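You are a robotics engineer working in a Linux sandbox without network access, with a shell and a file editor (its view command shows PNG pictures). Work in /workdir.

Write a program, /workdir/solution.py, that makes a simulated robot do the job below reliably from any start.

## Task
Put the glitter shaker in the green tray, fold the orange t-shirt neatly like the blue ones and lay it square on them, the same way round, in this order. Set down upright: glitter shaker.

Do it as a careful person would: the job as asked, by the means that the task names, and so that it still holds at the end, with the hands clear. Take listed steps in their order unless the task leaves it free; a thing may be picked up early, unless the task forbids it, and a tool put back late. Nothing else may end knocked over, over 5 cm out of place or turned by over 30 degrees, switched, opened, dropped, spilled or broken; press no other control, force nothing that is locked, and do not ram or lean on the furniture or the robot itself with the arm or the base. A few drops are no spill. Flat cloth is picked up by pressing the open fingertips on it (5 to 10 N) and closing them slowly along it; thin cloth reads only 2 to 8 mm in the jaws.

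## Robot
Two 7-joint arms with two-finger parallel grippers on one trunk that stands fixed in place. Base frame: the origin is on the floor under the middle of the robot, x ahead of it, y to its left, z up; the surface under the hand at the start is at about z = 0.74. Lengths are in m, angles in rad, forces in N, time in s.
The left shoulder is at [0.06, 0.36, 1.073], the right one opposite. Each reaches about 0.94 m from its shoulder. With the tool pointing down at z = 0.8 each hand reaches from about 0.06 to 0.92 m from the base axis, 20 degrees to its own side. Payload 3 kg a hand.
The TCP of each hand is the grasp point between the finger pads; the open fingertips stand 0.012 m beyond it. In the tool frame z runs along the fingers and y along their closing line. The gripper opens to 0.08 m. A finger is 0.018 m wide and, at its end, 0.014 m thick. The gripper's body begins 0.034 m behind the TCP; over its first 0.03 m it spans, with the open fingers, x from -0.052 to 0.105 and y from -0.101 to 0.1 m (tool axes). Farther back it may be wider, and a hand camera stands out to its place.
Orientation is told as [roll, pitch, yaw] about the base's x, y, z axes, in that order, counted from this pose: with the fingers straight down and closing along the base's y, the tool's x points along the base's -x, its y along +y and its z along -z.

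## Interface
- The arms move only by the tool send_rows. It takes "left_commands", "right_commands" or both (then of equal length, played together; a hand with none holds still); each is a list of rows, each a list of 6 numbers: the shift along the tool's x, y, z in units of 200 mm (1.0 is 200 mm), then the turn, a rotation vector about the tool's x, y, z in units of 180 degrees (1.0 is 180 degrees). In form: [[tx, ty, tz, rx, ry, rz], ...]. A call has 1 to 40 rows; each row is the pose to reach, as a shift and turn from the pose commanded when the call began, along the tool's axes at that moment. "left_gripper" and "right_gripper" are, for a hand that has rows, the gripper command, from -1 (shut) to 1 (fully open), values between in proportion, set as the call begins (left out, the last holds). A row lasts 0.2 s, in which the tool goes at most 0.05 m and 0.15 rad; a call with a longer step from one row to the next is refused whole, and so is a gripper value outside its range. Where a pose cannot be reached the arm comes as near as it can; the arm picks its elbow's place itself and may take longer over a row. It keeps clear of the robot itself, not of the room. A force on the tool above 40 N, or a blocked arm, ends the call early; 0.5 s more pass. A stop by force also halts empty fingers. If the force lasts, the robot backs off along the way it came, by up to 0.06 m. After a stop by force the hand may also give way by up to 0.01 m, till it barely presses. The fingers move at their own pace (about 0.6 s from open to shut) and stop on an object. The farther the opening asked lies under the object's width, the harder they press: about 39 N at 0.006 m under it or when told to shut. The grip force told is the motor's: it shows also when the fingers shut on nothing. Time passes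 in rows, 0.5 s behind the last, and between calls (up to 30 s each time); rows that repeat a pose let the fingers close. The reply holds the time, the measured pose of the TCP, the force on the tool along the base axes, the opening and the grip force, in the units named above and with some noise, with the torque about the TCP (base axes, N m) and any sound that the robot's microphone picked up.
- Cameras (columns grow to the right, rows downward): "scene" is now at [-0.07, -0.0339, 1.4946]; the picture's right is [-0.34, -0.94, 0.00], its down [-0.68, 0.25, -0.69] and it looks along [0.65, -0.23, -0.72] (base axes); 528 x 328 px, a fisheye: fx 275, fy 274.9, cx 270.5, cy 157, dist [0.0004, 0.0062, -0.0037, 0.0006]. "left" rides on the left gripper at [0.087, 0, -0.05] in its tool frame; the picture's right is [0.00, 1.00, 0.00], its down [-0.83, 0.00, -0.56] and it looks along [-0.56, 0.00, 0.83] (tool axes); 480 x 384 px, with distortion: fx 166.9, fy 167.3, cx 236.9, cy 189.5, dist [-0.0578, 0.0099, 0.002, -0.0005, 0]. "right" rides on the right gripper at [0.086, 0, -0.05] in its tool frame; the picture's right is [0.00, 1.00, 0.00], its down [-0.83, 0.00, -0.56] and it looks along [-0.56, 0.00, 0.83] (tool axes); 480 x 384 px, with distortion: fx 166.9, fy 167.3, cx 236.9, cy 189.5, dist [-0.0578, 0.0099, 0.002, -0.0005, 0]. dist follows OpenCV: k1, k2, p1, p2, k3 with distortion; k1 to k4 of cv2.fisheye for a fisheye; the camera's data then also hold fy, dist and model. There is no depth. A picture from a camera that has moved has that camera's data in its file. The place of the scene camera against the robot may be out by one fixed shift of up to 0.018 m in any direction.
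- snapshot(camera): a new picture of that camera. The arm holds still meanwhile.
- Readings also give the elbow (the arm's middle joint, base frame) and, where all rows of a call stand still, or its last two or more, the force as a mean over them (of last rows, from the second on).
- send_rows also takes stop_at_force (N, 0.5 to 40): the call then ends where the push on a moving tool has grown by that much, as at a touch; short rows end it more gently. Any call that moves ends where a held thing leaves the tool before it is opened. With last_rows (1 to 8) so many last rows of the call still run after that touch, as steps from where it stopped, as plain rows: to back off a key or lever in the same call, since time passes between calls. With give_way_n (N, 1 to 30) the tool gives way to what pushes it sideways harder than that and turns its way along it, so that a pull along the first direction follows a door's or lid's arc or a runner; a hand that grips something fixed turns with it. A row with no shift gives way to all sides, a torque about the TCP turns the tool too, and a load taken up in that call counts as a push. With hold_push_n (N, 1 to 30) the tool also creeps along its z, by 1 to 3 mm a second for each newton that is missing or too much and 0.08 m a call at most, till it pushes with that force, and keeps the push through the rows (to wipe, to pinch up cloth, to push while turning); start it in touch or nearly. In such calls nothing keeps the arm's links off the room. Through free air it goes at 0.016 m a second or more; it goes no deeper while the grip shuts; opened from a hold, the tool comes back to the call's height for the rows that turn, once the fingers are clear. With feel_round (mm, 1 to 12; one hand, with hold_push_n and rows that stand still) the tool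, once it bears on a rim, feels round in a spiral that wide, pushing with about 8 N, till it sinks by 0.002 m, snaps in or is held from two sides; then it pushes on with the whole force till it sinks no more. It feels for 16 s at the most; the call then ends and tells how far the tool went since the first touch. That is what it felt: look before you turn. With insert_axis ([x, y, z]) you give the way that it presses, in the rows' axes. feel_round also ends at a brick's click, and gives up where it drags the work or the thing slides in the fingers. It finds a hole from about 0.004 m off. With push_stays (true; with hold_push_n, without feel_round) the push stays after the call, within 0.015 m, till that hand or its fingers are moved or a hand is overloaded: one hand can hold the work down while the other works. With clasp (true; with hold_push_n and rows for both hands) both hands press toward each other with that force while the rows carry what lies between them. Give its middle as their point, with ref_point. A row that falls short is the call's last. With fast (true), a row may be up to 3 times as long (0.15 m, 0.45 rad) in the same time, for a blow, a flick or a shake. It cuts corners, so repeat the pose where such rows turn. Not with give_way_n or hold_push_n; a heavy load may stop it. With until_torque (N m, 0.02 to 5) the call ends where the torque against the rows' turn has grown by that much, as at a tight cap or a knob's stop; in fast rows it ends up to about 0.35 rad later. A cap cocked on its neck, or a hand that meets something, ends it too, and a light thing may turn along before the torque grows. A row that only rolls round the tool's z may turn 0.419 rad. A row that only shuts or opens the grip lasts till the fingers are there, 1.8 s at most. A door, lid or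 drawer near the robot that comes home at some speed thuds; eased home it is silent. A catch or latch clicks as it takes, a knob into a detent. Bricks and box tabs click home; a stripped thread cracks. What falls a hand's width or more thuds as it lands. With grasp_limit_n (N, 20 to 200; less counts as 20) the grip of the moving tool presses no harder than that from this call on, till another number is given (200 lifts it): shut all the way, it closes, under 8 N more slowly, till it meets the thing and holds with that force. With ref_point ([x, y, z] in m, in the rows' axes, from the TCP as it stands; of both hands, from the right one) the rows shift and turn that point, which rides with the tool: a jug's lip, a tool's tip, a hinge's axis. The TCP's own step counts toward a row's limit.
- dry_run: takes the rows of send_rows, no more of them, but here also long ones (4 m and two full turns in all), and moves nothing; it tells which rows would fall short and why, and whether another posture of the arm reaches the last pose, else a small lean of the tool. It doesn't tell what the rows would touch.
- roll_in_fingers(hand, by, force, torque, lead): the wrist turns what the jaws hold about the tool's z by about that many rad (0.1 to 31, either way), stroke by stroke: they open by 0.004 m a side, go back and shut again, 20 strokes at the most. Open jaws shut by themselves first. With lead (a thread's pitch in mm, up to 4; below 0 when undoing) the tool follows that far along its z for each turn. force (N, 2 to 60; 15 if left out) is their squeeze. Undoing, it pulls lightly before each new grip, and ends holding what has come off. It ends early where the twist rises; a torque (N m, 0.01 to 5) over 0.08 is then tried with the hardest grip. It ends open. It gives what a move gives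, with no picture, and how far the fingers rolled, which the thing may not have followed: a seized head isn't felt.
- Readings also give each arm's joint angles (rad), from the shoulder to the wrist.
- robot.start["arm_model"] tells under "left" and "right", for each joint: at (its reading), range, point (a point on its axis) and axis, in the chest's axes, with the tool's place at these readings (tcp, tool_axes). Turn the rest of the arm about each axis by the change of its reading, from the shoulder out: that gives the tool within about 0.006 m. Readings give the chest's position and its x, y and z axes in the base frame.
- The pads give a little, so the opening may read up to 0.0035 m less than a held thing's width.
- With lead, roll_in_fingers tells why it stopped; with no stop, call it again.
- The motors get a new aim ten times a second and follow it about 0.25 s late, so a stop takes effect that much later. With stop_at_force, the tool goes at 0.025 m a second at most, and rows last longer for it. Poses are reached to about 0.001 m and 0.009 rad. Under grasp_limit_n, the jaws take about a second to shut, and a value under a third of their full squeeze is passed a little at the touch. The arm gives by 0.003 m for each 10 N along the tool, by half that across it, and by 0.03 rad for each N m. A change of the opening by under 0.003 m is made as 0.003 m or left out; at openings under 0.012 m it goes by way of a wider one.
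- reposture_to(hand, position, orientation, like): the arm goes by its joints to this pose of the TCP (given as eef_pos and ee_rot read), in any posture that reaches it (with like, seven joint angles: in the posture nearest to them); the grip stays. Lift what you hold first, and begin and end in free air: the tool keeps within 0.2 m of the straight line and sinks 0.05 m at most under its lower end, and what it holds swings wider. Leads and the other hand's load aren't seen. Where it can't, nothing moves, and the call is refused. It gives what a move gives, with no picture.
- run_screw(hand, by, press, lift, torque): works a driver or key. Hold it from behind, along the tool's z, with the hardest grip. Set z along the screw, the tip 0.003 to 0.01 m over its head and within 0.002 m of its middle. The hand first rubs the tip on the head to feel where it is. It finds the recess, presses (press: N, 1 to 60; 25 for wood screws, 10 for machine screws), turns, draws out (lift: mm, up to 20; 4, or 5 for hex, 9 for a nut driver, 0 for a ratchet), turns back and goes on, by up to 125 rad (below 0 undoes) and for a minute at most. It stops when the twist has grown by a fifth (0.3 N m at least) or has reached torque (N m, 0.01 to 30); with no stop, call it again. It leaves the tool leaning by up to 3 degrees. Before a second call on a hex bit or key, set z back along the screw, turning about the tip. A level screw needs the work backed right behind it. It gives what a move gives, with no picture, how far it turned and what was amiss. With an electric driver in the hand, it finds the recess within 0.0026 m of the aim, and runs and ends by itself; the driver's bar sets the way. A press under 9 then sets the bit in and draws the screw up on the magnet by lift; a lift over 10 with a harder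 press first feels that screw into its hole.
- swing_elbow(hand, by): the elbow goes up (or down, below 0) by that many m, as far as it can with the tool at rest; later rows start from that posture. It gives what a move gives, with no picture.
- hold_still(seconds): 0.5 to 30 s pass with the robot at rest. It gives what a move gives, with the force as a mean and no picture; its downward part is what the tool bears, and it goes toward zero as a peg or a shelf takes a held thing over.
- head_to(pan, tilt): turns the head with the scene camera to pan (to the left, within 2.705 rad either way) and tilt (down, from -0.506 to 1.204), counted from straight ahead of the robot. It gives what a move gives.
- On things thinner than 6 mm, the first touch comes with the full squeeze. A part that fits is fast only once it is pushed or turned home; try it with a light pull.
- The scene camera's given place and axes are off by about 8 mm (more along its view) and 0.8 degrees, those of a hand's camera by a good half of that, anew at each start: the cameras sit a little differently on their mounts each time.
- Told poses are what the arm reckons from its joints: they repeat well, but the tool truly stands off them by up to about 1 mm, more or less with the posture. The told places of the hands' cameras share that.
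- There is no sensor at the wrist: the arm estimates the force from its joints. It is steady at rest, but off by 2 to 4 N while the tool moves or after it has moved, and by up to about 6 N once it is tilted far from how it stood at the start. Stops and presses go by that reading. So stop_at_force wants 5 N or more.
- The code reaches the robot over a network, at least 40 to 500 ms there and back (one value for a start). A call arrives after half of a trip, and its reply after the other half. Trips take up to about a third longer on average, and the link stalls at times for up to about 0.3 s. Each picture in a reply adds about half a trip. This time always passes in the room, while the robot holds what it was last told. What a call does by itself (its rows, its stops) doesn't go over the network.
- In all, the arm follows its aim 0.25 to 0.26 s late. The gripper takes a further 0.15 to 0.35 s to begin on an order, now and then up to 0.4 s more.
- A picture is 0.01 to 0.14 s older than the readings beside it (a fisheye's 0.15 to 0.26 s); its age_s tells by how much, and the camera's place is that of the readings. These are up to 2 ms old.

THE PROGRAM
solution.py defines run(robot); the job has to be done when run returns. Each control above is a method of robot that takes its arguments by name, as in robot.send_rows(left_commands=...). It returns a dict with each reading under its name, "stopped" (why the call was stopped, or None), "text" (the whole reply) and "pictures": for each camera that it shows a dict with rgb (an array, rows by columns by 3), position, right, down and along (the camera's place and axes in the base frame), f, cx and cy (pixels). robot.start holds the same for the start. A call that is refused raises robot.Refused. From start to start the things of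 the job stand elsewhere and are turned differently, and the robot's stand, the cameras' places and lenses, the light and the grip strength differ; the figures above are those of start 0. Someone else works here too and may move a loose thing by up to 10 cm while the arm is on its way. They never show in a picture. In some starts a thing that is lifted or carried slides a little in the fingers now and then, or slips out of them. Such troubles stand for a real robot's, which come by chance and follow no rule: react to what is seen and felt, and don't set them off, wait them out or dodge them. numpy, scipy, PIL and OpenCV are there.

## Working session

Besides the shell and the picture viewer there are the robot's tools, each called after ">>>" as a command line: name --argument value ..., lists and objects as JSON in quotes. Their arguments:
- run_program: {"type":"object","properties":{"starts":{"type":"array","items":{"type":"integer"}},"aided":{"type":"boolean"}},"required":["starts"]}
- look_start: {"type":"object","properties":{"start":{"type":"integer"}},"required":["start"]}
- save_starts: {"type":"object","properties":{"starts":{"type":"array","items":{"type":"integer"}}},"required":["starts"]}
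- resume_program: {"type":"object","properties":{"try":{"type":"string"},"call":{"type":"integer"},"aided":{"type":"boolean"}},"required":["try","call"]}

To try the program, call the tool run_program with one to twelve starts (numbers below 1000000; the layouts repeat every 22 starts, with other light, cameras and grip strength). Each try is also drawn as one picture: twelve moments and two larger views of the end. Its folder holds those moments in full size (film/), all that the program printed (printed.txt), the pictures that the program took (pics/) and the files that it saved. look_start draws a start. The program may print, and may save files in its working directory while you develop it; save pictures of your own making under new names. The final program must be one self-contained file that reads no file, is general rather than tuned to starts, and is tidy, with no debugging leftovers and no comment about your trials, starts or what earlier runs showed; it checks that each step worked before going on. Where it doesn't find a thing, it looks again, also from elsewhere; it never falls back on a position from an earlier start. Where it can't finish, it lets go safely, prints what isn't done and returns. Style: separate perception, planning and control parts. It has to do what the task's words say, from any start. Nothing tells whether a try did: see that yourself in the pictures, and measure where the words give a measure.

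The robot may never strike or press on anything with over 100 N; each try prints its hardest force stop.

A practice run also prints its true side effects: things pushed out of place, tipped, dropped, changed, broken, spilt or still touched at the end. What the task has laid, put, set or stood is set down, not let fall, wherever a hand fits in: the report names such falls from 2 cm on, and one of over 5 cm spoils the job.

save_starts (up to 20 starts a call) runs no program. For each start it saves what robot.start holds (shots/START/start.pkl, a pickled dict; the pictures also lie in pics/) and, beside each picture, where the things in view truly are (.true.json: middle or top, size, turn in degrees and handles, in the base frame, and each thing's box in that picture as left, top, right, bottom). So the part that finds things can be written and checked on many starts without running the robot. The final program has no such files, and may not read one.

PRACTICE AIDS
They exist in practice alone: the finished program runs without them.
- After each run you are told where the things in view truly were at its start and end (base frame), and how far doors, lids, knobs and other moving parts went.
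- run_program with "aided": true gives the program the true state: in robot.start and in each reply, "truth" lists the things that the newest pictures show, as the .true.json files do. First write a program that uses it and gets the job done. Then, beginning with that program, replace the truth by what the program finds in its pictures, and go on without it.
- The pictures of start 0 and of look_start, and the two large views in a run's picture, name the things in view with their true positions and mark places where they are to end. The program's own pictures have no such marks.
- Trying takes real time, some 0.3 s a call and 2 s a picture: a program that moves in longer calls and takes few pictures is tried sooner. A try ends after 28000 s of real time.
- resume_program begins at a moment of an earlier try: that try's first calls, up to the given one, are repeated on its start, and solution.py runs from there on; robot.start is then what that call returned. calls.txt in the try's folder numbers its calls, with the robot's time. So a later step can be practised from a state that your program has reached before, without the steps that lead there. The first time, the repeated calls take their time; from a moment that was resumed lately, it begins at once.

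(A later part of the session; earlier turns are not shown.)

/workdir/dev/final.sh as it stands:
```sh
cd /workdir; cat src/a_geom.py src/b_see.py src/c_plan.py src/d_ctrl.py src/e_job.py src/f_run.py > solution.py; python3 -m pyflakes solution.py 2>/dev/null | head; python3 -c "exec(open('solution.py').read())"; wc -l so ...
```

```bash
cd /workdir; sed -n 420,950p solution.py
```

```text
# Places on the pile: u from its middle toward its collar.
LAY_FROM = 0.11

# To bend the pile's path, the push has to act PILE_DRAG * bend off its middle; the open fingers give some of that.
PILE_DRAG, SHARPEST_BEND, FINGER_LEVER = 0.01, 6.3, 0.045


class Pose:
    """A place of the TCP with a yaw and a lean; without a lean, the least that reaches is taken."""

    def __init__(self, place, yaw, lean=None):
        self.place, self.yaw = np.array(place, float), float(yaw)
        self.lean = None if lean is None else np.array(lean, float)

    def shifted(self, level=(0.0, 0.0), up=0.0):
        return Pose(self.place + at(level, up), self.yaw, self.lean)

    def at_least(self, z):
        return self.shifted(up=max(z - self.place[2], 0.0))


def reach(hand, point):
    return length(point - SHOULDER[hand][:2])


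def within_reach(hand, place):
    """The place, drawn back along x as far as the stretched arm needs."""
    _, y, z = place - SHOULDER[hand]
    return np.array([min(place[0], SHOULDER[hand][0] + np.sqrt(FULL_REACH**2 - y**2 - z**2)), *place[1:]])


def lean_for(hand, place, toward=None, given=(0.0, 0.0)):
    """The least lean, on top of a given one and toward a bearing or else away from the shoulder, to get to a place."""
    toward = way(bearing(place - SHOULDER[hand]) if toward is None else toward)
    leans = given + np.outer(np.arange(0.0, 1.2, 0.005), toward)
    angles = np.linalg.norm(leans, axis=1)
    axes = np.c_[leans * np.sinc(angles / np.pi)[:, None], -np.cos(angles)]
    wrists = place - WRIST_BACK * axes - SHOULDER[hand]
    along = (wrists * axes).sum(1)
    stretch = np.hypot(along, np.linalg.norm(wrists - along[:, None] * axes, axis=1) - WRIST_OFFSET)
    return leans[np.argmax(stretch <= max(WRIST_REACH, stretch.min()))]


def touching(hand, point, yaw, opening, lean=None, floor=TABLE):
    """The pose in which both open fingertips press on cloth; a lean keeps them level with each other."""
    if lean is None:
        place = at(point, floor + 0.014)
        outward = yaw if np.cos(yaw - bearing(place - SHOULDER[hand])) > 0 else yaw + np.pi
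        lean = lean_for(hand, place, outward)
    up = attitude(yaw, lean)[2]
    below = 0.009 * abs(up[0]) + (opening / 2 + 0.014) * abs(up[1]) - 0.012 * up[2]
    return Pose(at(point, floor + 0.001 + below), yaw, lean)


def lean_over(point, yaw, shaker):
    """The lean that lifts the camera side of a hand on the table above the shaker, if that stands under it."""
    out, beside = Frame(point, yaw + np.pi).local(shaker)
    if not 0.0 < out < 0.14 or abs(beside) > 0.135:
        return None
    return -way(yaw) * min(np.arctan2(0.018, out - SHAKER_RADIUS), 0.45)


def look_pose(point, height, yaw=0.0, ahead=0.0):
    """The pose that has a hand's camera over a point, or short of it by ahead."""
    return Pose(at(point + (0.087 - ahead) * way(yaw), height), yaw)


def clearance(points, obstacles):
    return min([gap(point, shape) for point in points for shape in obstacles] + [1.0])


def shaker_grasp(hand, foot, obstacles, tilt):
    """The grasp from above whose open fingers keep farthest from the other things."""
    outward = bearing(at(foot, 0.0) - SHOULDER[hand])
    inward = -1.0 if hand == "left" else 1.0
    tilt = max(tilt, length(lean_for(hand, at(foot, TABLE + SHAKER_GRIP))))
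    yaws = outward + np.arange(-0.5, 0.51, 0.25) if tilt else inward * np.arange(-0.5, 2.1, 0.25)

    def merit(yaw):
        fingers = [foot + side * 0.047 * way(yaw + QUARTER) for side in (-1, 1)]
        return min(clearance(fingers, obstacles), 0.03) - 0.003 * abs(yaw)

    yaw = max(yaws, key=merit)
    return Pose(at(foot, TABLE + SHAKER_GRIP), yaw, tilt * way(yaw))


def handover_spot(edge, obstacles, start):
    """A free place on the table that both hands reach upright."""
    spots = [np.array([x, y]) for x in np.arange(edge + 0.04, 0.8, 0.01) for y in np.arange(-0.3, 0.3, 0.01)]
    spots = [spot for spot in spots if max(reach(hand, spot) for hand in HANDS) < UPRIGHT_REACH]
    return max(spots, key=lambda spot: min(clearance([spot], obstacles), spot[0] - edge, 0.07)
               - 0.02 * length(spot - start))


def sleeve_pinch(hand, outline, angle):
    """The pinch on the sleeve that ends the heap on this hand's side; angle runs from right to left."""
    if hand == "right":
        point = Frame(tip(outline, angle + np.pi, 0.008), angle).point(0.019, 0.002)
        return touching(hand, point, angle, 0.052, lean_for(hand, at(point, TABLE + 0.014), angle + np.pi))
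    return touching(hand, Frame(tip(outline, angle), angle).point(-0.005, 0.005), angle - np.pi, 0.04)


def room_lacking(pinch, tray):
    """How far the heap has to be drawn away from the tray for the left hand's fingers to fit in."""
    rim = box(tray, TRAY_WIDE, TRAY_WIDE)
    for away in np.arange(0.0, 0.08, 0.005):
        place = Frame(pinch.place, pinch.yaw).moved(away)
        if clearance([place.point(0.0, v) for v in (-0.034, 0.0, 0.034)], [rim]) > 0.018:
            break
    return away


def abreast(x, y, z, apart, **more):
    """Both hands side by side, cameras outward."""
    return dict(left=Pose([x, y + apart / 2, z], -QUARTER), right=Pose([x, y - apart / 2, z], QUARTER), **more)


def shake_out(y, edge):
    """From the heap up until the shirt hangs by its sleeves, then onto the table over its edge, hem last."""
    return [abreast(0.68, y, TABLE + 0.43, SLEEVE_SPAN),
            abreast(edge - 0.04, y, TABLE + 0.43, SLEEVE_SPAN, step=0.035, hold=2),
            abreast(edge - 0.04, y, TABLE + 0.35, SLEEVE_SPAN, step=0.03),
            abreast(edge + 0.08, y, TABLE + 0.33, SLEEVE_SPAN),
            abreast(0.86, y, TABLE + 0.15 + (edge - 0.56), SLEEVE_SPAN)]


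def hem_pinch(outline):
    """The pinch on the left corner of a hem that lies toward the robot."""
    corner = tip(outline, 0.75 * np.pi)
    hem = outline[(outline[:, 1] < corner[1] - 0.03) & (outline[:, 1] > corner[1] - 0.2)
                  & (outline[:, 0] < corner[0] + 0.05)]
    angle = -np.arctan(fit_line(hem[:, 1], hem[:, 0], 0.003)[0]) if len(hem) > 20 else 0.0
    return touching("right", Frame(corner, angle).point(0.013, -0.013), angle, 0.04)


def folding_place(edge, tray):
    """Where the flat shirt is to lie: collar toward the tray, the far sleeve within the left hand's reach."""
    neck = min(box(tray, TRAY_WIDE, TRAY_WIDE)[:, 1].min() - 0.025, 0.26)
    sleeve_y = neck - SHIRT_LONG + 0.34
    sleeve_x = SHOULDER["left"][0] + np.sqrt(0.855**2 - (SHOULDER["left"][1] - sleeve_y)**2) + 0.035
    return Frame([min(edge + 0.02 + STRIP_WIDE / 2, sleeve_x - SLEEVE_OUT), neck - SHIRT_LONG], QUARTER)


def side_hands(left, right, twist):
    """Hands on one sleeve and hem corner; a twist of the sleeve, from 0 to 1, keeps the hanging collar open."""
    yaw = SIDE_YAW["left"] + twist * (HANG_YAW - SIDE_YAW["left"])
    return dict(left=Pose(within_reach("left", left), yaw), right=Pose(within_reach("right", right), SIDE_YAW["right"]))


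def side_held(shirt, slant, landed, twist, slack=0.0, **more):
    """The shirt lying flat up to a slanted line and hanging from there."""
    rise = np.array([-np.sin(slant), np.cos(slant)])
    places = []
    for held in SIDE_HOLD.values():
        height = (held - [SHIRT_LONG / 2, landed]) @ rise
        places.append(at(shirt.world(held - rise * height), TABLE + 0.005 + height + slack))
    return dict(side_hands(*places, twist), **more)


def fold_over(shirt, held, yaws, loss):
    """Arcs that take held places of the shirt over its creases; loss is the cloth that bend and pinch use up."""
    stages = []
    for angle in (0.7, 1.3, 1.9, 2.4, 2.9):
        stage = {}
        for hand, (u, v) in held.items():
            radius = v - np.sign(v) * (CREASE[hand] + loss[hand] / 2)
            height = max(0.005 + 0.7 * abs(radius) * np.sin(angle), 0.028)
            stage[hand] = Pose(at(shirt.point(u, v - radius + radius * np.cos(angle)), TABLE + height), yaws[hand])
        stages.append(stage)
    return stages


def side_hang(y, slant, z, **more):
    """The shirt hanging by one sleeve and hem corner, with its hem end raised by slant."""
    span = SIDE_HOLD["left"] - SIDE_HOLD["right"]
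    apart, lower = length(span) * way(bearing(span) - slant)
    return dict(side_hands([0.72, y, TABLE + z], [0.72, y - apart, TABLE + z - lower], 1.0), **more)


def lay_sideways(shirt):
    """Up into a hang that lets the collar fall open, then down across the table and over a crease."""
    y = shirt.point(SIDE_HOLD["left"][0] + 0.04)[1]
    rise = [dict(left=Pose([0.82, y, TABLE + 0.24], -1.3), right=Pose([0.57, y - 0.17, TABLE + 0.21], 0.5)),
            dict(left=Pose([0.76, y, TABLE + 0.41], -0.6), right=Pose([0.62, y - 0.29, TABLE + 0.38], 1.1)),
            side_hang(y, STEEP_SLANT, 0.50, hold=4),
            side_hang(y, (STEEP_SLANT + LAY_SLANT) / 2, 0.53, step=0.012), side_hang(y, LAY_SLANT, 0.545, step=0.012)]
    flat = {hand: Pose(at(shirt.world(held), TABLE + 0.03), SIDE_YAW[hand]) for hand, held in SIDE_HOLD.items()}
    lay = [side_held(shirt, LAY_SLANT, -0.27, 1.0, 0.03, step=0.02, hold=2),
           side_held(shirt, LAY_SLANT, -0.23, 1.0, 0.015), side_held(shirt, LAY_SLANT, -0.07, 1.0),
           side_held(shirt, 0.13, 0.03, 0.5), side_held(shirt, 0.0, 0.105, 0.0), dict(flat, step=0.03)]
    taut = dict(SIDE_HOLD, left=SIDE_HOLD["left"] + [0.012, 0.0])
    return rise, lay, fold_over(shirt, taut, SIDE_YAW, NEAR_LOSS)


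def far_side_holds(shirt, outline):
    """Where the far sleeve and the far side by the hem are pinched, on the shirt and as poses."""
    points = shirt.local(outline)
    sleeve = tip(points, -QUARTER) + [-0.012, 0.035]
    while reach("left", shirt.world(sleeve)) > 0.845 and sleeve[1] < -0.18:
        sleeve += [0.001, 0.003]
    corner = tip(points[points[:, 0] < 0.15], -QUARTER - 0.5)
    held = {"left": sleeve, "right": corner + [0.025, 0.012]}
    yaws = {"left": bearing(at(shirt.world(held["left"]), 0.0) - SHOULDER["left"]), "right": shirt.angle}
    return held, {hand: touching(hand, shirt.world(held[hand]), yaws[hand], 0.036) for hand in HANDS}


def pair(frame, u, z, apart, splay):
    """Both hands side by side across a frame, cameras outward and wrists apart."""
    poses = {}
    for hand, side in zip(HANDS, (1, -1)):
        place = at(frame.point(u, side * apart / 2), z)
        lean = lean_for(hand, place, given=-side * splay * frame.axes[1])
        poses[hand] = Pose(place, frame.angle - side * QUARTER, lean)
    return poses


def turning_presses(strip, shaker):
    """Fingertips on the collar end and on the middle of the strip, to slide it round."""
    neck = strip.point(0.045)
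    return {"left": touching("left", neck, strip.angle, 0.05, lean_over(neck, strip.angle, shaker)),
            "right": touching("right", strip.point(TURN_PRESS), strip.angle + QUARTER, 0.06)}


def strip_stop(strip, edge, shaker):
    """Where the strip is slid to: hem away from the pile, and room for both hands at its shoulders."""
    stop = Frame([edge + 0.078, strip.origin[1]], STRIP_HEADING)
    for _ in range(40):
        along, out = stop.local(shaker) - [SHOULDER_PINCH, SHOULDER_PAIR[0] / 2]
        if reach("right", stop.point(TURN_PRESS)) < 0.845 and max(-along, out) > 0.13:
            break
        stop = Frame(stop.origin - [0.0, 0.005], stop.angle)
    return stop


def between(start, goal, share):
    return Frame(start.origin + share * (goal.origin - start.origin), start.angle + share * (goal.angle - start.angle))


def turning_place(tray, shaker):
    """Where the strip is laid face up, hem over the table's edge: the frame of the hands as they let go."""
    y = min(0.09, box(tray, TRAY_WIDE, TRAY_WIDE)[:, 1].min() - STRIP_WIDE / 2 - 0.025)
    if shaker[0] < 0.72:
        y = min(y, shaker[1] - 0.22)
    across = y - SHOULDER_PAIR[0] / 2 - SHOULDER["right"][1]
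    return Frame([SHOULDER["right"][0] + np.sqrt(0.855**2 - across**2), y], 0.0)


def turn_over(strip, place, edge):
    """From the shoulder pinch up into a hang, down before the table's edge, and out along the table."""
    def hands(frame, u, z, **more):
        return dict(pair(frame, u, TABLE + z, *SHOULDER_PAIR), **more)

    on_table = place.origin[0] - edge
    rise = [hands(strip, SHOULDER_PINCH + u, z) for u, z in ((0.0, 0.08), (0.06, 0.24), (0.13, 0.40))]
    rise += [hands(Frame(strip.point(0.10), strip.angle / 2), 0.0, 0.49),
             hands(place, -on_table - 0.04, 0.49, step=0.03, hold=3)]
    way_out = ((-on_table - 0.04, on_table + 0.01), (0.03 - on_table, on_table - 0.015), (-0.03, 0.055), (0.0, 0.04))
    return rise, [hands(place, u, z) for u, z in way_out]


def pushed(pile, travel, turn):
    """Where the pile gets to when it is pushed sideways along an arc, to its left if travel is above zero."""
    chord = Frame(pile.origin, pile.angle + turn / 2)
    return Frame(chord.point(0.0, travel * np.sinc(turn / (2 * np.pi))), pile.angle + turn)


def pushing_point(pile, travel, offset, off=0.0):
    return pile.point(offset, -np.sign(travel) * (PILE_WIDE / 2 + 0.012 + off))


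def push_offset(pile, travel, turn):
    """Where along its side the pile is pushed, and by how much the fingers then lack the lever for the turn.

    The place is kept near enough for both fingertips to stay low.
    """
    wanted = PILE_DRAG * turn / travel
    stations = [pushed(pile, share * travel, share * turn) for share in (0.0, 0.33, 0.67, 1.0)]
    farthest = np.max([reach("right", pushing_point(station, travel, 0.0)) for station in stations], 0)
    room = UPRIGHT_REACH + np.where(travel > 0, 0.02, -0.015) - farthest
    offset = np.clip(np.minimum(wanted, room), -0.05, 0.035)
    return offset, np.maximum(abs(wanted - offset) - FINGER_LEVER, 0.0) + np.maximum(offset - room, 0.0)


def push_choices(pile, travels, bends):
    """Travels and turns of a fan of pushes, with the effort of each."""
    travel, bend = (grid.ravel() for grid in np.meshgrid(travels, np.linspace(-SHARPEST_BEND, SHARPEST_BEND, bends)))
    turn = travel * bend
    return travel, turn, 0.03 + 0.05 * abs(travel) + 0.02 * abs(turn) + 3 * push_offset(pile, travel, turn)[1]


def best_push(pile, side, cost):
    """The travel and turn with which the cheapest plan begins, of those of one or two pushes toward one side."""
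    def finish(start, spacing, bends):
        travel, turn, effort = push_choices(start, side * np.arange(0.015, 0.42, spacing), bends)
        return travel, turn, effort + cost(pushed(start, travel, turn))

    travel, turn, effort = push_choices(pile, side * np.arange(0.03, 0.3, 0.03), 13)
    halfway = pushed(pile, travel[:, None], turn[:, None])
    plans = np.c_[finish(pile, 0.005, 85), (travel, turn, effort + finish(halfway, 0.012, 25)[2].min(1))]
    return plans[:2, np.argmin(plans[2])]


def laying_reach(pile):
    return reach("left", pile.point(LAY_FROM, WAIST_PAIR[0] / 2))


def fetching_push(pile, waist, edge):
    """The push that brings the pile under both hands: on the table, clear of the strip and of the hand there."""
    camera = waist.point(0.0, -WAIST_PAIR[0] / 2 - 0.105)

    def cost(stop):
        corners = np.array([stop.point(u, v) for u, v in CORNERS * [PILE_LONG, PILE_WIDE]])
        along, across = abs(((camera - stop.origin) * stop.axes).sum(-1))
        faults = [laying_reach(stop) - 0.84,
                  2 * (corners[..., 1].max(0) - waist.origin[1] + STRIP_WIDE / 2 + 0.03),
                  2 * (0.03 - np.maximum(along - PILE_LONG / 2, across - PILE_WIDE / 2)),
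                  edge - 0.045 - corners[..., 0].min(0),
                  (stop.angle - 0.65) / 4]
        return np.maximum(faults, 0.0).sum(0)
    return best_push(pile, 1, cost)


def returning_push(pile, home):
    return best_push(pile, -1, lambda stop: 2 * length(stop.origin - home.origin) + 0.12 * abs(stop.angle - home.angle))


def push_path(pile, travel, turn):
    """Poses of the open right hand at the pile's side: above, down beside it, along the push, and off again.

    On the way back the hand leans away from the pile, to stay clear of the shirt on top.
    The fingertips keep low, where they do not ride up the rounded side.
    """
    offset = push_offset(pile, travel, turn)[0]
    tilt, low = (0.0, 0.002) if travel > 0 else (0.45, 0.001)

    def hand(share, off=0.0, up=0.0):
        now = pushed(pile, share * travel, share * turn)
        point = pushing_point(now, travel, offset, off)
        lean = lean_for("right", at(point, TABLE + 0.02), given=-tilt * now.axes[1])
        return {"right": touching("right", point, now.angle + QUARTER, OPEN, lean, TABLE + low + up)}
    return ([hand(0.0, 0.03, 0.12), hand(0.0, 0.03, 0.06)], hand(0.0, 0.03),
            [hand(share) for share in np.linspace(0, 1, 9)])


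def lay_folded(waist, pile):
    """From the pinch at the waist up until both halves hang, then onto the pile: far end first, fold last."""
    def hands(frame, u, z, **more):
        return dict(pair(frame, u, z, *WAIST_PAIR), **more)

    rise = [hands(waist, 0.0, TABLE + 0.10), hands(waist, 0.04, TABLE + 0.24),
            hands(waist, 0.04, PILE_TOP + 0.27, hold=2), hands(pile, LAY_FROM, PILE_TOP + 0.27, hold=3)]
    way_in = ((LAY_FROM, 0.235), (0.08, 0.21), (0.0, 0.13), (-0.07, 0.05), (-0.098, 0.023))
    return rise, [hands(pile, u, PILE_TOP + z) for u, z in way_in]


def smoothing_pats(pile):
    """Fingertips down on the fold, where it was pinched and at its corners, and up again."""
    return [dict(pair(pile, u, PILE_TOP + z, apart, WAIST_PAIR[1]), step=step)
            for u, apart in ((-0.078, 0.1), (-0.085, 0.16))
            for z, step in ((0.06, 0.03), (0.035, 0.02), (0.021, 0.007), (0.021, 0.007), (0.06, 0.02))]


def lay_anywhere(held, edge):
    """For hands that hold cloth and cannot go on: over the middle of the table, and down."""
    places = np.array([pose.place for pose in held.values()])
    lowest = places[:, 2].min()
    if lowest < PILE_TOP + 0.07:
        return [held]
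    level = [edge + 0.17, 0.0] - places[:, :2].mean(0)
    return [{hand: Pose(pose.place + at(level, up), pose.yaw) for hand, pose in held.items()}
            for up in (0.0, PILE_TOP + 0.05 - lowest)]

# ---------------------------------------------------------------- control

class Arms:
    """Moves the hands through poses, and keeps the pose last commanded and the last readings."""

    def __init__(self, robot):
        self.robot = robot
        self.reading = robot.start
        self.pose, self.shut = {}, dict.fromkeys(HANDS, False)
        for hand in HANDS:
            self.adopt(hand)

    def adopt(self, hand):
        axes = tool_axes(self.reading, hand)
        fingers = axes[:, 2]
        lean = way(bearing(fingers)) * np.arctan2(length(fingers[:2]), -fingers[2])
        level = Rotation.from_rotvec([-lean[1], lean[0], 0.0]).as_matrix() @ axes
        usual = -1.2 if hand == "left" else 1.2
        self.pose[hand] = Pose(self.reading[hand + "_eef_pos"], usual + wrap(bearing(-level[:, 0]) - usual), lean)

    def width(self, hand):
        return self.reading[hand + "_grip_width"]

    def rows(self, hand, path):
        start = self.pose[hand]
        back = attitude(start.yaw, start.lean).T
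        return [np.r_[back @ (pose.place - start.place) / 0.2,
                      Rotation.from_matrix(back @ attitude(pose.yaw, pose.lean)).as_rotvec() / np.pi].tolist()
                for pose in path]

    def play(self, paths, grip=None, **options):
        """Sends the paths; returns why they ended early, or None."""
        while next(iter(paths.values())):
            call = {hand + "_commands": self.rows(hand, path[:40]) for hand, path in paths.items()}
            for hand, opening in (grip or {}).items():
                call[hand + "_gripper"] = float(np.clip(2 * opening / OPEN - 1, -1, 1))
                self.shut[hand] = opening == 0.0
            self.reading = self.robot.send_rows(**call, **options)
            if self.reading["stopped"] or "approached as far" in self.reading["text"]:
                for hand in paths:
                    self.adopt(hand)
                return str(self.reading["stopped"] or "") or self.go_on(paths, **options)
            self.pose.update({hand: path[:40][-1] for hand, path in paths.items()})
            paths = {hand: path[40:] for hand, path in paths.items()}
        return None

    def go_on(self, paths, **options):
        """Plays the rest of paths of which a row fell short, unless that was by much."""
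        off = np.max([[length(pose.place - self.pose[hand].place) for pose in path] for hand, path in paths.items()], 0)
        nearest = int(np.argmin(off[:40]))
        if off[nearest] > 0.025:
            return "out of reach"
        rest = [dict(zip(paths, poses)) for poses in zip(*paths.values())][nearest + 2:]
        return self.attempt(*rest, **options) if rest else None

    def trace(self, stages, step, hands):
        now = {hand: self.pose[hand] for hand in HANDS if hand in hands or any(hand in stage for stage in stages)}
        paths = {hand: [] for hand in now}
        for stage in stages:
            goal = {hand: stage.get(hand, now[hand]) for hand in now}
            goal = {hand: Pose(g.place, g.yaw, lean_for(hand, g.place) if g.lean is None else g.lean)
                    for hand, g in goal.items()}
            count = max(max(length(goal[hand].place - a.place) / stage.get("step", step),
                            np.hypot(goal[hand].yaw - a.yaw, length(goal[hand].lean - a.lean)) / 0.135)
                        for hand, a in now.items())
            for hand, a in now.items():
                b = goal[hand]
                for s in np.linspace(0, 1, int(count) + 2)[1:]:
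                    paths[hand].append(Pose(a.place + s * (b.place - a.place), a.yaw + s * (b.yaw - a.yaw),
                                            a.lean + s * (b.lean - a.lean)))
                paths[hand] += [b] * stage.get("hold", 0)
            now = goal
        return paths

    def attempt(self, *stages, step=0.047, grip=None, **options):
        return self.play(self.trace(stages, step, grip or {}), grip, **options)

    def move(self, *stages, **options):
        ended = self.attempt(*stages, **options)
        if ended:
            raise Trouble("a move ended early: " + ended)

    def grip(self, openings, **options):
        return self.play({hand: [self.pose[hand]] for hand in openings}, openings, **options)

    def raised(self, by, hands=HANDS, level=(0.0, 0.0)):
        return {hand: self.pose[hand].shifted(level, by) for hand in hands}

    def press(self, poses):
        """Sets fingertips on cloth, and trims their height till the arm gives as it does under some 7 N."""
        self.move({hand: pose.shifted(up=0.012) for hand, pose in poses.items()}, dict(poses, step=0.006), step=0.035)
        for _ in range(3):
            give = {hand: self.reading[hand + "_eef_pos"][2] - self.pose[hand].place[2] for hand in poses}
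            trim = {hand: self.pose[hand].shifted(up=np.clip(by - 0.0022, -0.002, 0.004))
                    for hand, by in give.items() if abs(by - 0.0022) > 0.0009}
            if not trim:
                break
            self.move(trim)

    def holds_cloth(self, hand):
        return 0.0014 < self.width(hand) < 0.02

    def pinch(self, poses):
        """Pinches up cloth under the open fingers; returns the hands that got none."""
        self.press(poses)
        self.grip({hand: 0.0 for hand in poses})
        self.attempt(self.raised(0.015, poses), step=0.01)
        return [hand for hand in poses if not self.holds_cloth(hand)]

    def carry(self, *stages, step=0.04):
        """Moves cloth that is held in both hands."""
        self.move(*stages, step=step)
        if not all(self.holds_cloth(hand) for hand in HANDS):
            raise Trouble("the shirt slipped out of the fingers")

    def let_go(self, hands, level=(0.0, 0.0)):
        self.grip({hand: 0.03 for hand in hands})
        self.move(self.raised(0.01, hands, level), self.raised(0.09, hands, level), step=0.035)


class Eyes:
    """Takes pictures with the hand cameras, each corrected for how it sits on its mount."""

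    def __init__(self, robot, arms):
        self.robot, self.arms = robot, arms
        self.shifts = {hand: [] for hand in HANDS}
        for hand in HANDS:
            self.calibrate(hand, robot.start["pictures"].get(hand))

    def calibrate(self, hand, picture):
        if picture and self.arms.width(hand) > OPEN - 0.001 and len(self.shifts[hand]) < 5:
            shift = camera_shift(picture)
            if shift is not None:
                self.shifts[hand].append(shift)

    def view(self, hand):
        picture = self.robot.snapshot(camera=hand)["pictures"][hand]
        self.calibrate(hand, picture)
        return View(picture, np.median(self.shifts[hand] or [np.zeros(3)], axis=0))

    def search(self, what, find, places):
        """Looks from one pose after the other till find has an answer."""
        for hand, pose in places:
            if pose is not None:
                self.arms.move({hand: pose})
            with suppress(Trouble):
                found = find(self.view(hand))
                if found is not None:
                    return found
        raise Trouble("cannot make out " + what)


# ---------------------------------------------------------------- the job

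PARKED = {"left": Pose([0.58, 0.40, 1.02], 0.0), "right": Pose([0.62, -0.44, 1.02], 0.0)}


def posts(hand, *places, z=1.03):
    return [(hand, Pose([x, y, z], 0.0)) for x, y in places]
```

```bash
cd /workdir; sed -n 950,1316p solution.py
```

```text
    return [(hand, Pose([x, y, z], 0.0)) for x, y in places]


class Job:
    """The steps of the job, with what has been seen of the things so far."""

    def __init__(self, robot):
        self.arms = Arms(robot)
        self.eyes = Eyes(robot, self.arms)
        self.edge = self.tray = self.shaker = self.shirt = self.strip = self.waist = self.pile = self.pile_home = None
        self.obstacles, self.laden = [], False

    def survey(self):
        """Finds the table's edge, the tray and the cloth that the fingers have to keep off."""
        self.arms.move(PARKED, grip=dict.fromkeys(HANDS, OPEN))
        views = [self.eyes.view(hand) for hand in HANDS]
        line = table_edge(views)
        if line is None:
            line = self.eyes.search("the table's edge", lambda view: table_edge([view]),
                                    posts("left", (0.52, 0.3), (0.45, 0.2)))
        self.edge = line[1]
        self.tray = find_tray(views[0]) or self.see_tray()
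        self.obstacles = [outline for view in views for name in ("orange", "blue")
                          for outline, _ in view.shapes(name, TABLE + 0.012, 0.004)]

    def see_tray(self):
        return self.eyes.search("the tray", find_tray,
                                [("left", None)] + posts("left", (0.66, 0.35), (0.74, 0.45), (0.6, 0.15)))

    def see_shaker(self):
        places = [("right", None)] + posts("right", (0.55, -0.3), (0.7, -0.1), (0.72, -0.5), (0.55, -0.1))
        places += [("right", PARKED["right"])] + posts("left", (0.55, 0.1), (0.7, 0.3), (0.55, 0.4))
        return self.eyes.search("the shaker", lambda view: find_shaker(view, self.edge), places)

    def take_shaker(self, hand, foot, tilt):
        """Grasps the shaker; returns None, or where it stands if it was not there or not caught."""
        arms = self.arms
        grasp = shaker_grasp(hand, foot, self.obstacles, tilt)
        arms.move({hand: grasp.shifted(up=0.13)}, {hand: grasp.shifted(up=0.083)}, grip={hand: OPEN})
        seen = find_shaker(self.eyes.view(hand), self.edge)
        if seen is not None and length(seen - foot) > 0.008:
            return seen
        if seen is not None:
            arms.move({hand: grasp.shifted(seen - foot, 0.045)}, step=0.02)
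            if not arms.attempt({hand: grasp.shifted(seen - foot)}, step=0.005, stop_at_force=10):
                arms.grip({hand: 0.0}, grasp_limit_n=25)
                if self.holds_shaker(hand):
                    return None
            arms.grip({hand: OPEN}, grasp_limit_n=200)
        arms.move(arms.raised(0.12, [hand]), PARKED)
        return self.see_shaker()

    def holds_shaker(self, hand):
        return abs(self.arms.width(hand) - 2 * SHAKER_RADIUS) < 0.007

    def lower_shaker(self, hand, spot, floor):
        """Carries the shaker over a spot and lowers it till it touches; returns how far above the floor that was."""
        arms = self.arms
        held = arms.pose[hand]
        tilt = length(held.lean)
        yaw = bearing(at(spot, 0.0) - SHOULDER[hand]) if tilt else 0.0
        down = Pose(at(spot, floor + SHAKER_GRIP), yaw, tilt * way(yaw))
        lifted = held.at_least(TABLE + SHAKER_GRIP + 0.065)
        arms.attempt({hand: lifted}, {hand: down.shifted(up=0.065)}, {hand: down.shifted(up=0.035)})
        if not self.holds_shaker(hand):
            return 0.0
        arms.attempt({hand: down.shifted(up=-0.006)}, step=0.004, stop_at_force=5)
        return arms.pose[hand].place[2] - down.place[2]

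    def release_shaker(self, hand):
        self.arms.grip({hand: 0.058}, grasp_limit_n=200)
        self.arms.move(self.arms.raised(0.03, [hand]), self.arms.raised(0.11, [hand]), step=0.03)

    def stand_in_tray(self):
        """Stands the held shaker in the tray; an early touch means that it slid in the fingers or met a moved tray."""
        if self.lower_shaker("left", self.tray.origin, TRAY_FLOOR) > 0.005:
            self.arms.move(self.arms.raised(0.15, ["left"]))
            self.tray = find_tray(self.eyes.view("left")) or self.tray
            self.lower_shaker("left", self.tray.origin, TRAY_FLOOR)
        self.release_shaker("left")

    def shaker_in_tray(self):
        self.arms.move({"left": look_pose(self.tray.origin, 0.97, ahead=0.15)}, grip={"left": OPEN})
        self.tray = self.see_tray()
        foot = find_shaker(self.eyes.view("left"), self.edge, TRAY_FLOOR)
        self.shaker = self.see_shaker() if foot is None else foot
        return np.abs(self.tray.local(self.shaker)).max() < 0.04

    def place_shaker(self):
        """Moves the shaker, by way of a spot that both hands reach if the left one cannot take it where it stands."""
        foot = self.see_shaker()
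        for _ in range(12):
            hand = "left" if reach("left", foot) < UPRIGHT_REACH + 0.005 else "right"
            self.arms.move({other: PARKED[other] for other in HANDS if other != hand})
            tilt = length(lean_for(hand, at(self.tray.origin, CLEAR))) if hand == "left" else 0.0
            elsewhere = self.take_shaker(hand, foot, tilt)
            if elsewhere is not None:
                foot = elsewhere
            elif hand == "right":
                foot = handover_spot(self.edge, self.obstacles, foot)
                self.lower_shaker(hand, foot, TABLE)
                self.release_shaker(hand)
            else:
                self.stand_in_tray()
                if self.shaker_in_tray():
                    return
                foot = self.shaker
        raise Trouble("the shaker is not in the tray")

    def see_shirt(self, hand, places, z=TABLE + 0.006):
        def whole_shirt(view):
            outline, whole = find_shirt(view, z)
            return outline if whole else None
        return self.eyes.search("the whole shirt", whole_shirt, posts(hand, *places, z=1.05))

    def take_sleeve(self, hand, pose, angle):
        """Looks at a sleeve from close by and pinches it."""
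        height, opening = (0.017, 0.04) if hand == "left" else (0.008, 0.052)
        for _ in range(5):
            places = [(hand, look_pose(pose.place[:2], z, pose.yaw)) for z in (0.91, 1.03)]
            outline = self.eyes.search("a sleeve", lambda view: find_shirt(view, TABLE + height)[0], places)
            expected, pose = pose, sleeve_pinch(hand, outline, angle)
            if length(pose.place - expected.place) > 0.03:
                continue
            if hand == "left":
                lacking = room_lacking(pose, self.tray)
                if lacking:
                    self.arms.move(self.arms.raised(0.0, ["right"], -(lacking + 0.015) * way(angle)), step=0.02)
                    continue
                pose = touching(hand, pose.place, pose.yaw, opening, lean_over(pose.place[:2], pose.yaw, self.shaker))
            self.arms.move({hand: pose.shifted(up=0.08)}, grip={hand: opening})
            if not self.arms.pinch({hand: pose}):
                return
            self.arms.let_go([hand])
        raise Trouble("cannot get hold of the sleeves")

    def take_sleeves(self):
        heap = self.see_shirt("left", [(0.64, 0.08), (0.7, 0.0), (0.56, 0.1), (0.7, 0.2)], TABLE + 0.012)
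        angle = main_axis(heap, QUARTER) - 0.05
        poses = {hand: sleeve_pinch(hand, heap, angle) for hand in HANDS}
        self.arms.move({hand: look_pose(pose.place[:2], 0.91, pose.yaw) for hand, pose in poses.items()})
        for hand in ("right", "left"):
            self.take_sleeve(hand, poses[hand], angle)

    def take_hem(self, y):
        places = posts("right", (self.edge + 0.07, y + 0.09), (self.edge + 0.12, y + 0.03), z=0.93)
        for _ in range(3):
            pose = hem_pinch(self.eyes.search("the hem", lambda view: find_shirt(view, TABLE + 0.003)[0], places))
            self.arms.move({"right": pose.shifted(up=0.05)}, grip={"right": 0.04})
            if not self.arms.pinch({"right": pose}):
                return
            self.arms.let_go(["right"])
        raise Trouble("cannot get hold of the hem")

    def spread_shirt(self):
        """Shakes the shirt out by its sleeves, and ends holding it by one sleeve and the hem corner below that."""
        arms = self.arms
        self.take_sleeves()
        self.shirt = folding_place(self.edge, self.tray)
        y = self.shirt.point(SHIRT_LONG - 0.25)[1]
        arms.carry(arms.raised(0.08), *shake_out(y, self.edge))
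        arms.carry({"right": Pose([0.86, y - 0.21, PILE_TOP + 0.02], QUARTER)})
        arms.let_go(["right"])
        self.take_hem(y)

    def fold_near_side(self):
        """Lays the shirt face down across the table and folds the held side in."""
        rise, lay, fold = lay_sideways(self.shirt)
        self.arms.carry(*rise, step=0.045)
        self.arms.carry(*lay[:1])
        self.arms.carry(*lay[1:])
        self.arms.carry(*fold, step=0.03)
        self.arms.let_go(HANDS)

    def see_half_folded(self):
        y = self.shirt.point(SHIRT_LONG / 2)[1]
        self.arms.move({"right": Pose([0.66, y - 0.35, 0.95], QUARTER / 2)})
        outline = self.see_shirt("left", [(0.67, y), (0.62, y + 0.05), (0.72, y)])
        planned, self.shirt = self.shirt, fit_half_folded(outline, self.shirt)
        if length(self.shirt.point(SHIRT_LONG) - planned.point(SHIRT_LONG)) > 0.045:
            raise Trouble("the collar does not lie flat")
        return outline

    def fold_far_side(self):
        arms = self.arms
        for _ in range(3):
            outline = self.see_half_folded()
            held, poses = far_side_holds(self.shirt, outline)
            arms.move({"left": poses["left"].shifted(up=0.12)}, {hand: poses[hand].shifted(up=0.06) for hand in HANDS},
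                      grip=dict.fromkeys(HANDS, 0.036))
            if not arms.pinch(poses):
                yaws = {hand: poses[hand].yaw for hand in HANDS}
                arms.carry(*fold_over(self.shirt, held, yaws, FAR_LOSS), step=0.03)
                arms.let_go(HANDS)
                self.strip = self.shirt.moved(SHIRT_LONG, 0.0, -np.pi)
                return self.see_strip()
            arms.let_go(HANDS)
        raise Trouble("cannot get hold of the far side")

    def see_folded_sides(self, fit, frame, x, y):
        """Looks at the strip from over a place, and fits its frame; it has to be about as wide as the pile."""
        def find(view):
            outline = find_shirt(view, TABLE + 0.009)[0]
            if outline is None:
                return None
            found, wide = fit(outline, frame)
            return found if abs(wide - STRIP_WIDE) < 0.055 else None
        return self.eyes.search("a shirt with both sides folded in", find,
                                posts("left", (x, y), (x - 0.05, y + 0.05), (x + 0.05, y), z=1.04))

    def see_strip(self):
        x, y = self.strip.point(0.15)
        self.arms.move({"right": Pose([0.64, y - 0.45, 0.97], QUARTER / 2)})
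        self.strip = self.see_folded_sides(fit_strip, self.strip, x, y)

    def see_waist(self):
        x, y = self.waist.origin
        self.arms.move({"right": Pose([0.66, y - 0.36, 1.0], QUARTER / 2)})
        self.waist = self.see_folded_sides(fit_waist, self.waist, x + 0.06, y)

    def turn_strip(self):
        """Slides the strip round under pressed fingertips, till both hands can take its shoulders."""
        arms = self.arms
        stop = strip_stop(self.strip, self.edge, self.shaker)
        for _ in range(2):
            path = [turning_presses(between(self.strip, stop, share), self.shaker) for share in np.linspace(0, 1, 11)]
            arms.move({"left": path[0]["left"].shifted(up=0.12)},
                      {hand: path[0][hand].shifted(up=0.06) for hand in HANDS}, grip={"left": 0.05, "right": 0.06})
            arms.press(path[0])
            trim = {hand: arms.pose[hand].place[2] - path[0][hand].place[2] for hand in HANDS}
            arms.move(*[{hand: poses[hand].shifted(up=trim[hand]) for hand in HANDS} for poses in path[1:]], step=0.03)
            arms.move(arms.raised(0.08))
            self.strip = stop
            self.see_strip()
            if length(self.strip.origin - stop.origin) < 0.04 and abs(self.strip.angle - stop.angle) < 0.25:
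                return
        raise Trouble("the shirt does not slide round")

    def pinch_strip(self, what, where, u, spacing, look):
        """Pinches all layers of the strip with both hands; where gives its frame as last seen."""
        for _ in range(3):
            poses = pair(where(), u, TABLE + 0.015, *spacing)
            self.arms.move({"left": poses["left"].shifted(up=0.13)},
                           {hand: poses[hand].shifted(up=0.09) for hand in HANDS}, grip=dict.fromkeys(HANDS, 0.055))
            if not self.arms.pinch(poses):
                return
            self.arms.let_go(HANDS)
            look()
        raise Trouble("cannot get hold of " + what)

    def turn_face_up(self):
        """Hangs the strip from its shoulders and lays it out the other way up, collar away from the robot."""
        self.pinch_strip("the shoulders", lambda: self.strip, SHOULDER_PINCH, SHOULDER_PAIR, self.see_strip)
        place = turning_place(self.tray, self.shaker)
        rise, lay = turn_over(self.strip, place, self.edge)
        self.arms.carry(*rise)
        self.arms.carry(*lay, step=0.03)
        self.arms.let_go(HANDS, (0.01, 0.0))
        self.waist = place.moved(-WAIST_PINCH)
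        self.see_waist()

    def see_over_pile(self, what, find, near):
        x, y = near
        return self.eyes.search(what, find, posts("right", (x - 0.05, y), (x - 0.14, y + 0.08), (x, y - 0.08)))

    def see_pile(self):
        """Finds the pile again, by the folded shirt once that covers it."""
        if self.laden:
            self.pile = square_up(self.see_bundle(), self.pile.angle)[0]
        else:
            self.pile = self.see_over_pile("the pile", lambda view: find_pile(view, self.pile.angle), self.pile.origin)

    def see_bundle(self):
        return self.see_over_pile("the folded shirt", find_bundle, self.pile.origin)

    def push_pile(self, travel, turn):
        """Slides the pile along an arc with the side of the open fingers, and looks where it got to."""
        arms = self.arms
        above, beside, along = push_path(self.pile, travel, turn)
        arms.move(*above, grip={"right": OPEN})
        if not arms.attempt(beside, step=0.01, stop_at_force=8):
            if not arms.attempt(*along, step=0.015, stop_at_force=18):
                self.pile = pushed(self.pile, travel, turn)
        back = -np.sign(travel) * 0.025 * self.pile.axes[1]
        arms.move(arms.raised(0.003, ["right"], back), arms.raised(0.12, ["right"], back))
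        self.see_pile()

    def fetch_pile(self):
        self.arms.move({"left": PARKED["left"]})
        self.pile = self.pile_home = self.see_over_pile("the pile", find_pile, PARKED["right"].place[:2] + [0.11, 0.0])
        for _ in range(4):
            self.push_pile(*fetching_push(self.pile, self.waist, self.edge))
            if laying_reach(self.pile) < FULL_REACH - 0.035:
                return
        if laying_reach(self.pile) > FULL_REACH - 0.015:
            raise Trouble("cannot bring the pile within reach")

    def lay_on_pile(self):
        """Lifts the strip at its waist, so that it hangs folded in half, and lays it on the pile."""
        arms = self.arms
        self.pinch_strip("the waist", lambda: self.waist, 0.0, WAIST_PAIR, self.see_waist)
        rise, lay = lay_folded(self.waist, self.pile)
        arms.carry(*rise)
        arms.carry(*lay, step=0.025)
        self.laden = True
        arms.let_go(HANDS, -0.015 * self.pile.axes[0])
        arms.move(*smoothing_pats(self.pile), grip=dict.fromkeys(HANDS, 0.012))
        arms.move(arms.raised(0.08), {"left": PARKED["left"]}, grip=dict.fromkeys(HANDS, OPEN))
        off = misfit(self.see_bundle(), self.pile)
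        if off > NEAT:
            raise Trouble(f"an edge of the folded shirt lies {100 * off:.1f} cm off that of the pile")

    def pile_is_home(self):
        return self.pile is None or (length(self.pile.origin - self.pile_home.origin) < 0.03
                                     and abs(self.pile.angle - self.pile_home.angle) < 0.35)

    def return_pile(self):
        for _ in range(4):
            if not self.pile_is_home():
                self.arms.move({"left": PARKED["left"]})
                self.push_pile(*returning_push(self.pile, self.pile_home))
        if not self.pile_is_home():
            raise Trouble("it does not slide there")

    def last_look(self):
        if not self.shaker_in_tray():
            raise Trouble("it no longer stands there")
        self.arms.move(PARKED)

    def put_down(self):
        """Sets down whatever the hands hold, on the table before the robot, and lifts them clear."""
        arms = self.arms
        for hand in HANDS:
            if arms.shut[hand] and self.holds_shaker(hand):
                self.lower_shaker(hand, handover_spot(self.edge, self.obstacles, arms.pose[hand].place[:2]), TABLE)
                self.release_shaker(hand)
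        holding = {hand: arms.pose[hand] for hand in HANDS if arms.shut[hand] and arms.holds_cloth(hand)}
        if holding:
            arms.attempt(*lay_anywhere(holding, self.edge), stop_at_force=15)
        arms.grip(dict.fromkeys(HANDS, 0.05), grasp_limit_n=200)
        arms.attempt({hand: pose.at_least(CLEAR + 0.08) for hand, pose in arms.pose.items()})



def run(robot):
    def do(task, *steps):
        try:
            for step in steps:
                step()
        except (Trouble, robot.Refused) as trouble:
            print(f"Not done: {task} ({trouble}).")
            return False
        return True

    job = Job(robot)
    tasks = [("put the shaker in the tray", job.survey, job.place_shaker),
             ("fold the shirt's sides in", job.spread_shirt, job.fold_near_side, job.fold_far_side),
             ("halve it onto the pile", job.turn_strip, job.turn_face_up, job.fetch_pile, job.lay_on_pile)]
    while tasks and do(*tasks[0]):
        del tasks[0]
    if tasks:
        for task, *_ in tasks[1:]:
            print(f"Not done: {task}.")
        do("let go of what the hands hold", job.put_down)
    pile_back = do("slide the pile back to its place", job.return_pile)
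    if not tasks and do("leave the shaker in the tray", job.last_look) and pile_back:
        print("The job is done.")
```

```bash
cd /workdir; for f in a_geom b_see c_plan d_ctrl e_job f_run; do echo "== $f"; head -c 200 src/$f.py | cat -A | head -4; echo ...; tail -n 3 src/$f.py | cat -A | cut -c1-100; done
```

```text
== a_geom
"""Put the glitter shaker in the green tray, then fold the orange t-shirt onto the blue ones.$
$
The shirt is shaken out by its sleeves and laid face down across the table, and both sides are$
folded in....
def tool_axes(reading, hand):$
    return Rotation.from_euler("xyz", reading[hand + "_ee_rot"]).as_matrix() @ DOWN$
$
== b_see
$
# ---------------------------------------------------------------- perception$
$
# The middle between the open finger pads, in the axes of a hand camera that sits true on its mount.$
...
    points = pile.local(bundle)$
    half = np.array([PILE_LONG, PILE_WIDE]) / 2$
    return np.abs(np.r_[points.max(0) - half - [COLLAR_OUT, 0.0], points.min(0) + half]).max()$
== c_plan
$
# ---------------------------------------------------------------- planning$
$
SHOULDER = {"left": np.array([0.06, 0.36, 1.073]), "right": np.array([0.06, -0.36, 1.073])}$
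...
    level = [edge + 0.17, 0.0] - places[:, :2].mean(0)$
    return [{hand: Pose(pose.place + at(level, up), pose.yaw) for hand, pose in held.items()}$
            for up in (0.0, PILE_TOP + 0.05 - lowest)]$
== d_ctrl
$
# ---------------------------------------------------------------- control$
$
class Arms:$
...
                    return found$
        raise Trouble("cannot make out " + what)$
$
== e_job
$
# ---------------------------------------------------------------- the job$
$
PARKED = {"left": Pose([0.58, 0.40, 1.02], 0.0), "right": Pose([0.62, -0.44, 1.02], 0.0)}$
...
        arms.grip(dict.fromkeys(HANDS, 0.05), grasp_limit_n=200)$
        arms.attempt({hand: pose.at_least(CLEAR + 0.08) for hand, pose in arms.pose.items()})$
$
== f_run
$
$
def run(robot):$
    def do(task, *steps):$
...
    pile_back = do("slide the pile back to its place", job.return_pile)$
    if not tasks and do("leave the shaker in the tray", job.last_look) and pile_back:$
        print("The job is done.")$
```

```bash
cd /workdir; echo >> src/b_see.py; echo >> src/c_plan.py; python3 - <<'E'
s=open('src/e_job.py').read().rstrip('\n')+'\n'
open('src/e_job.py','w').write(s)
s=open('src/f_run.py').read()
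s=s.replace('''("put the shaker in the tray", job.survey, job.place_shaker),
             ("fold the shirt's sides in", job.spread_shirt, job.fold_near_side, job.fold_far_side),
             ("halve it onto the pile", job.turn_strip, job.turn_face_up, job.fetch_pile, job.lay_on_pile)]''','''("put the shaker in the tray", job.survey, job.place_shaker),
             ("fold the shirt's sides in", job.spread_shirt, job.fold_near_side, job.fold_far_side),
             ("fold the shirt in half and lay it on the pile",
              job.turn_strip, job.turn_face_up, job.fetch_pile, job.lay_on_pile)]''')
open('src/f_run.py','w').write(s)
E
bash dev/final.sh; awk 'length>120' solution.py | wc -l; tail -32 solution.py; cp solution.py tmp/final_069.py; rm -rf src_069; cp -r src src_069; cat dev/judge.py
```

```text
1318 solution.py
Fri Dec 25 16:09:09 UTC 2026
0
                self.release_shaker(hand)
        holding = {hand: arms.pose[hand] for hand in HANDS if arms.shut[hand] and arms.holds_cloth(hand)}
        if holding:
            arms.attempt(*lay_anywhere(holding, self.edge), stop_at_force=15)
        arms.grip(dict.fromkeys(HANDS, 0.05), grasp_limit_n=200)
        arms.attempt({hand: pose.at_least(CLEAR + 0.08) for hand, pose in arms.pose.items()})


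def run(robot):
    def do(task, *steps):
        try:
            for step in steps:
                step()
        except (Trouble, robot.Refused) as trouble:
            print(f"Not done: {task} ({trouble}).")
            return False
        return True

    job = Job(robot)
    tasks = [("put the shaker in the tray", job.survey, job.place_shaker),
             ("fold the shirt's sides in", job.spread_shirt, job.fold_near_side, job.fold_far_side),
             ("fold the shirt in half and lay it on the pile",
              job.turn_strip, job.turn_face_up, job.fetch_pile, job.lay_on_pile)]
    while tasks and do(*tasks[0]):
        del tasks[0]
    if tasks:
        for task, *_ in tasks[1:]:
            print(f"Not done: {task}.")
        do("let go of what the hands hold", job.put_down)
    pile_back = do("slide the pile back to its place", job.return_pile)
    if not tasks and do("leave the shaker in the tray", job.last_look) and pile_back:
        print("The job is done.")
# judge.py RUN start:x:y:yaw ...   (true top blue shirt at the end)
exec(open('/workdir/src/a_geom.py').read()+open('/workdir/src/b_see.py').read())
import sys,glob,json
from PIL import Image
def load(f):
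    d=json.load(open(f[:-4]+'.json')); d['rgb']=np.array(Image.open(f).convert('RGB')); return d
run=sys.argv[1]; ims=[]; res=0.00105; N=int(0.32/res)
for a in sys.argv[2:]:
    s,x,y,yaw=a.split(':'); P=Frame([float(x),float(y)],np.radians(float(yaw)+90))
    fs=sorted(glob.glob('/workdir/runs/%s_start%s/pics/*_right.png'%(run,s)))
    sh=[camera_shift(load(f)) for f in fs[:2]+fs[-2:]]; sh=np.median([q for q in sh if q is not None] or [np.zeros(3)],axis=0)
    v=View(load(fs[-1]),sh)
    g=(np.arange(N)-N/2)*res; U,V=np.meshgrid(-g,-g,indexing='ij'); W=P.world(np.stack([U,V],-1).reshape(-1,2))
    px=v.project(np.c_[W,np.full(len(W),0.79)]).reshape(N,N,2).astype(np.float32)
    im=cv2.remap(v.rgb,px[...,0],px[...,1],cv2.INTER_CUBIC); im=np.clip(im*(190/np.percentile(im,90)),0,255).astype(np.uint8).copy()
    h=N//2; cv2.rectangle(im,(h-int(0.1075/res),h-int(0.122/res)),(h+int(0.1075/res),h+int(0.122/res)),(0,255,255),1)
    cv2.putText(im,s,(4,16),0,0.55,(255,255,255),2); ims.append(im)
    p=P.local(find_bundle(v))*1000
    w=lambda lo,hi:(lambda q:'%d..%d=%d'%(q.min(),q.max(),np.ptp(q)))(p[(p[:,0]>lo)&(p[:,0]<hi),1])
    print(s,'u %d..%d=%d'%(p[:,0].min(),p[:,0].max(),np.ptp(p[:,0])),'v',w(-200,200),'| fold',w(-100,-70),'mid',w(-20,20),'collar',w(60,100))
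cols=4
while len(ims)%cols: ims.append(np.zeros_like(ims[0]))
Image.fromarray(np.vstack([np.hstack(ims[i:i+cols]) for i in range(0,len(ims),cols)])).save('/workdir/tmp/b.png')
```

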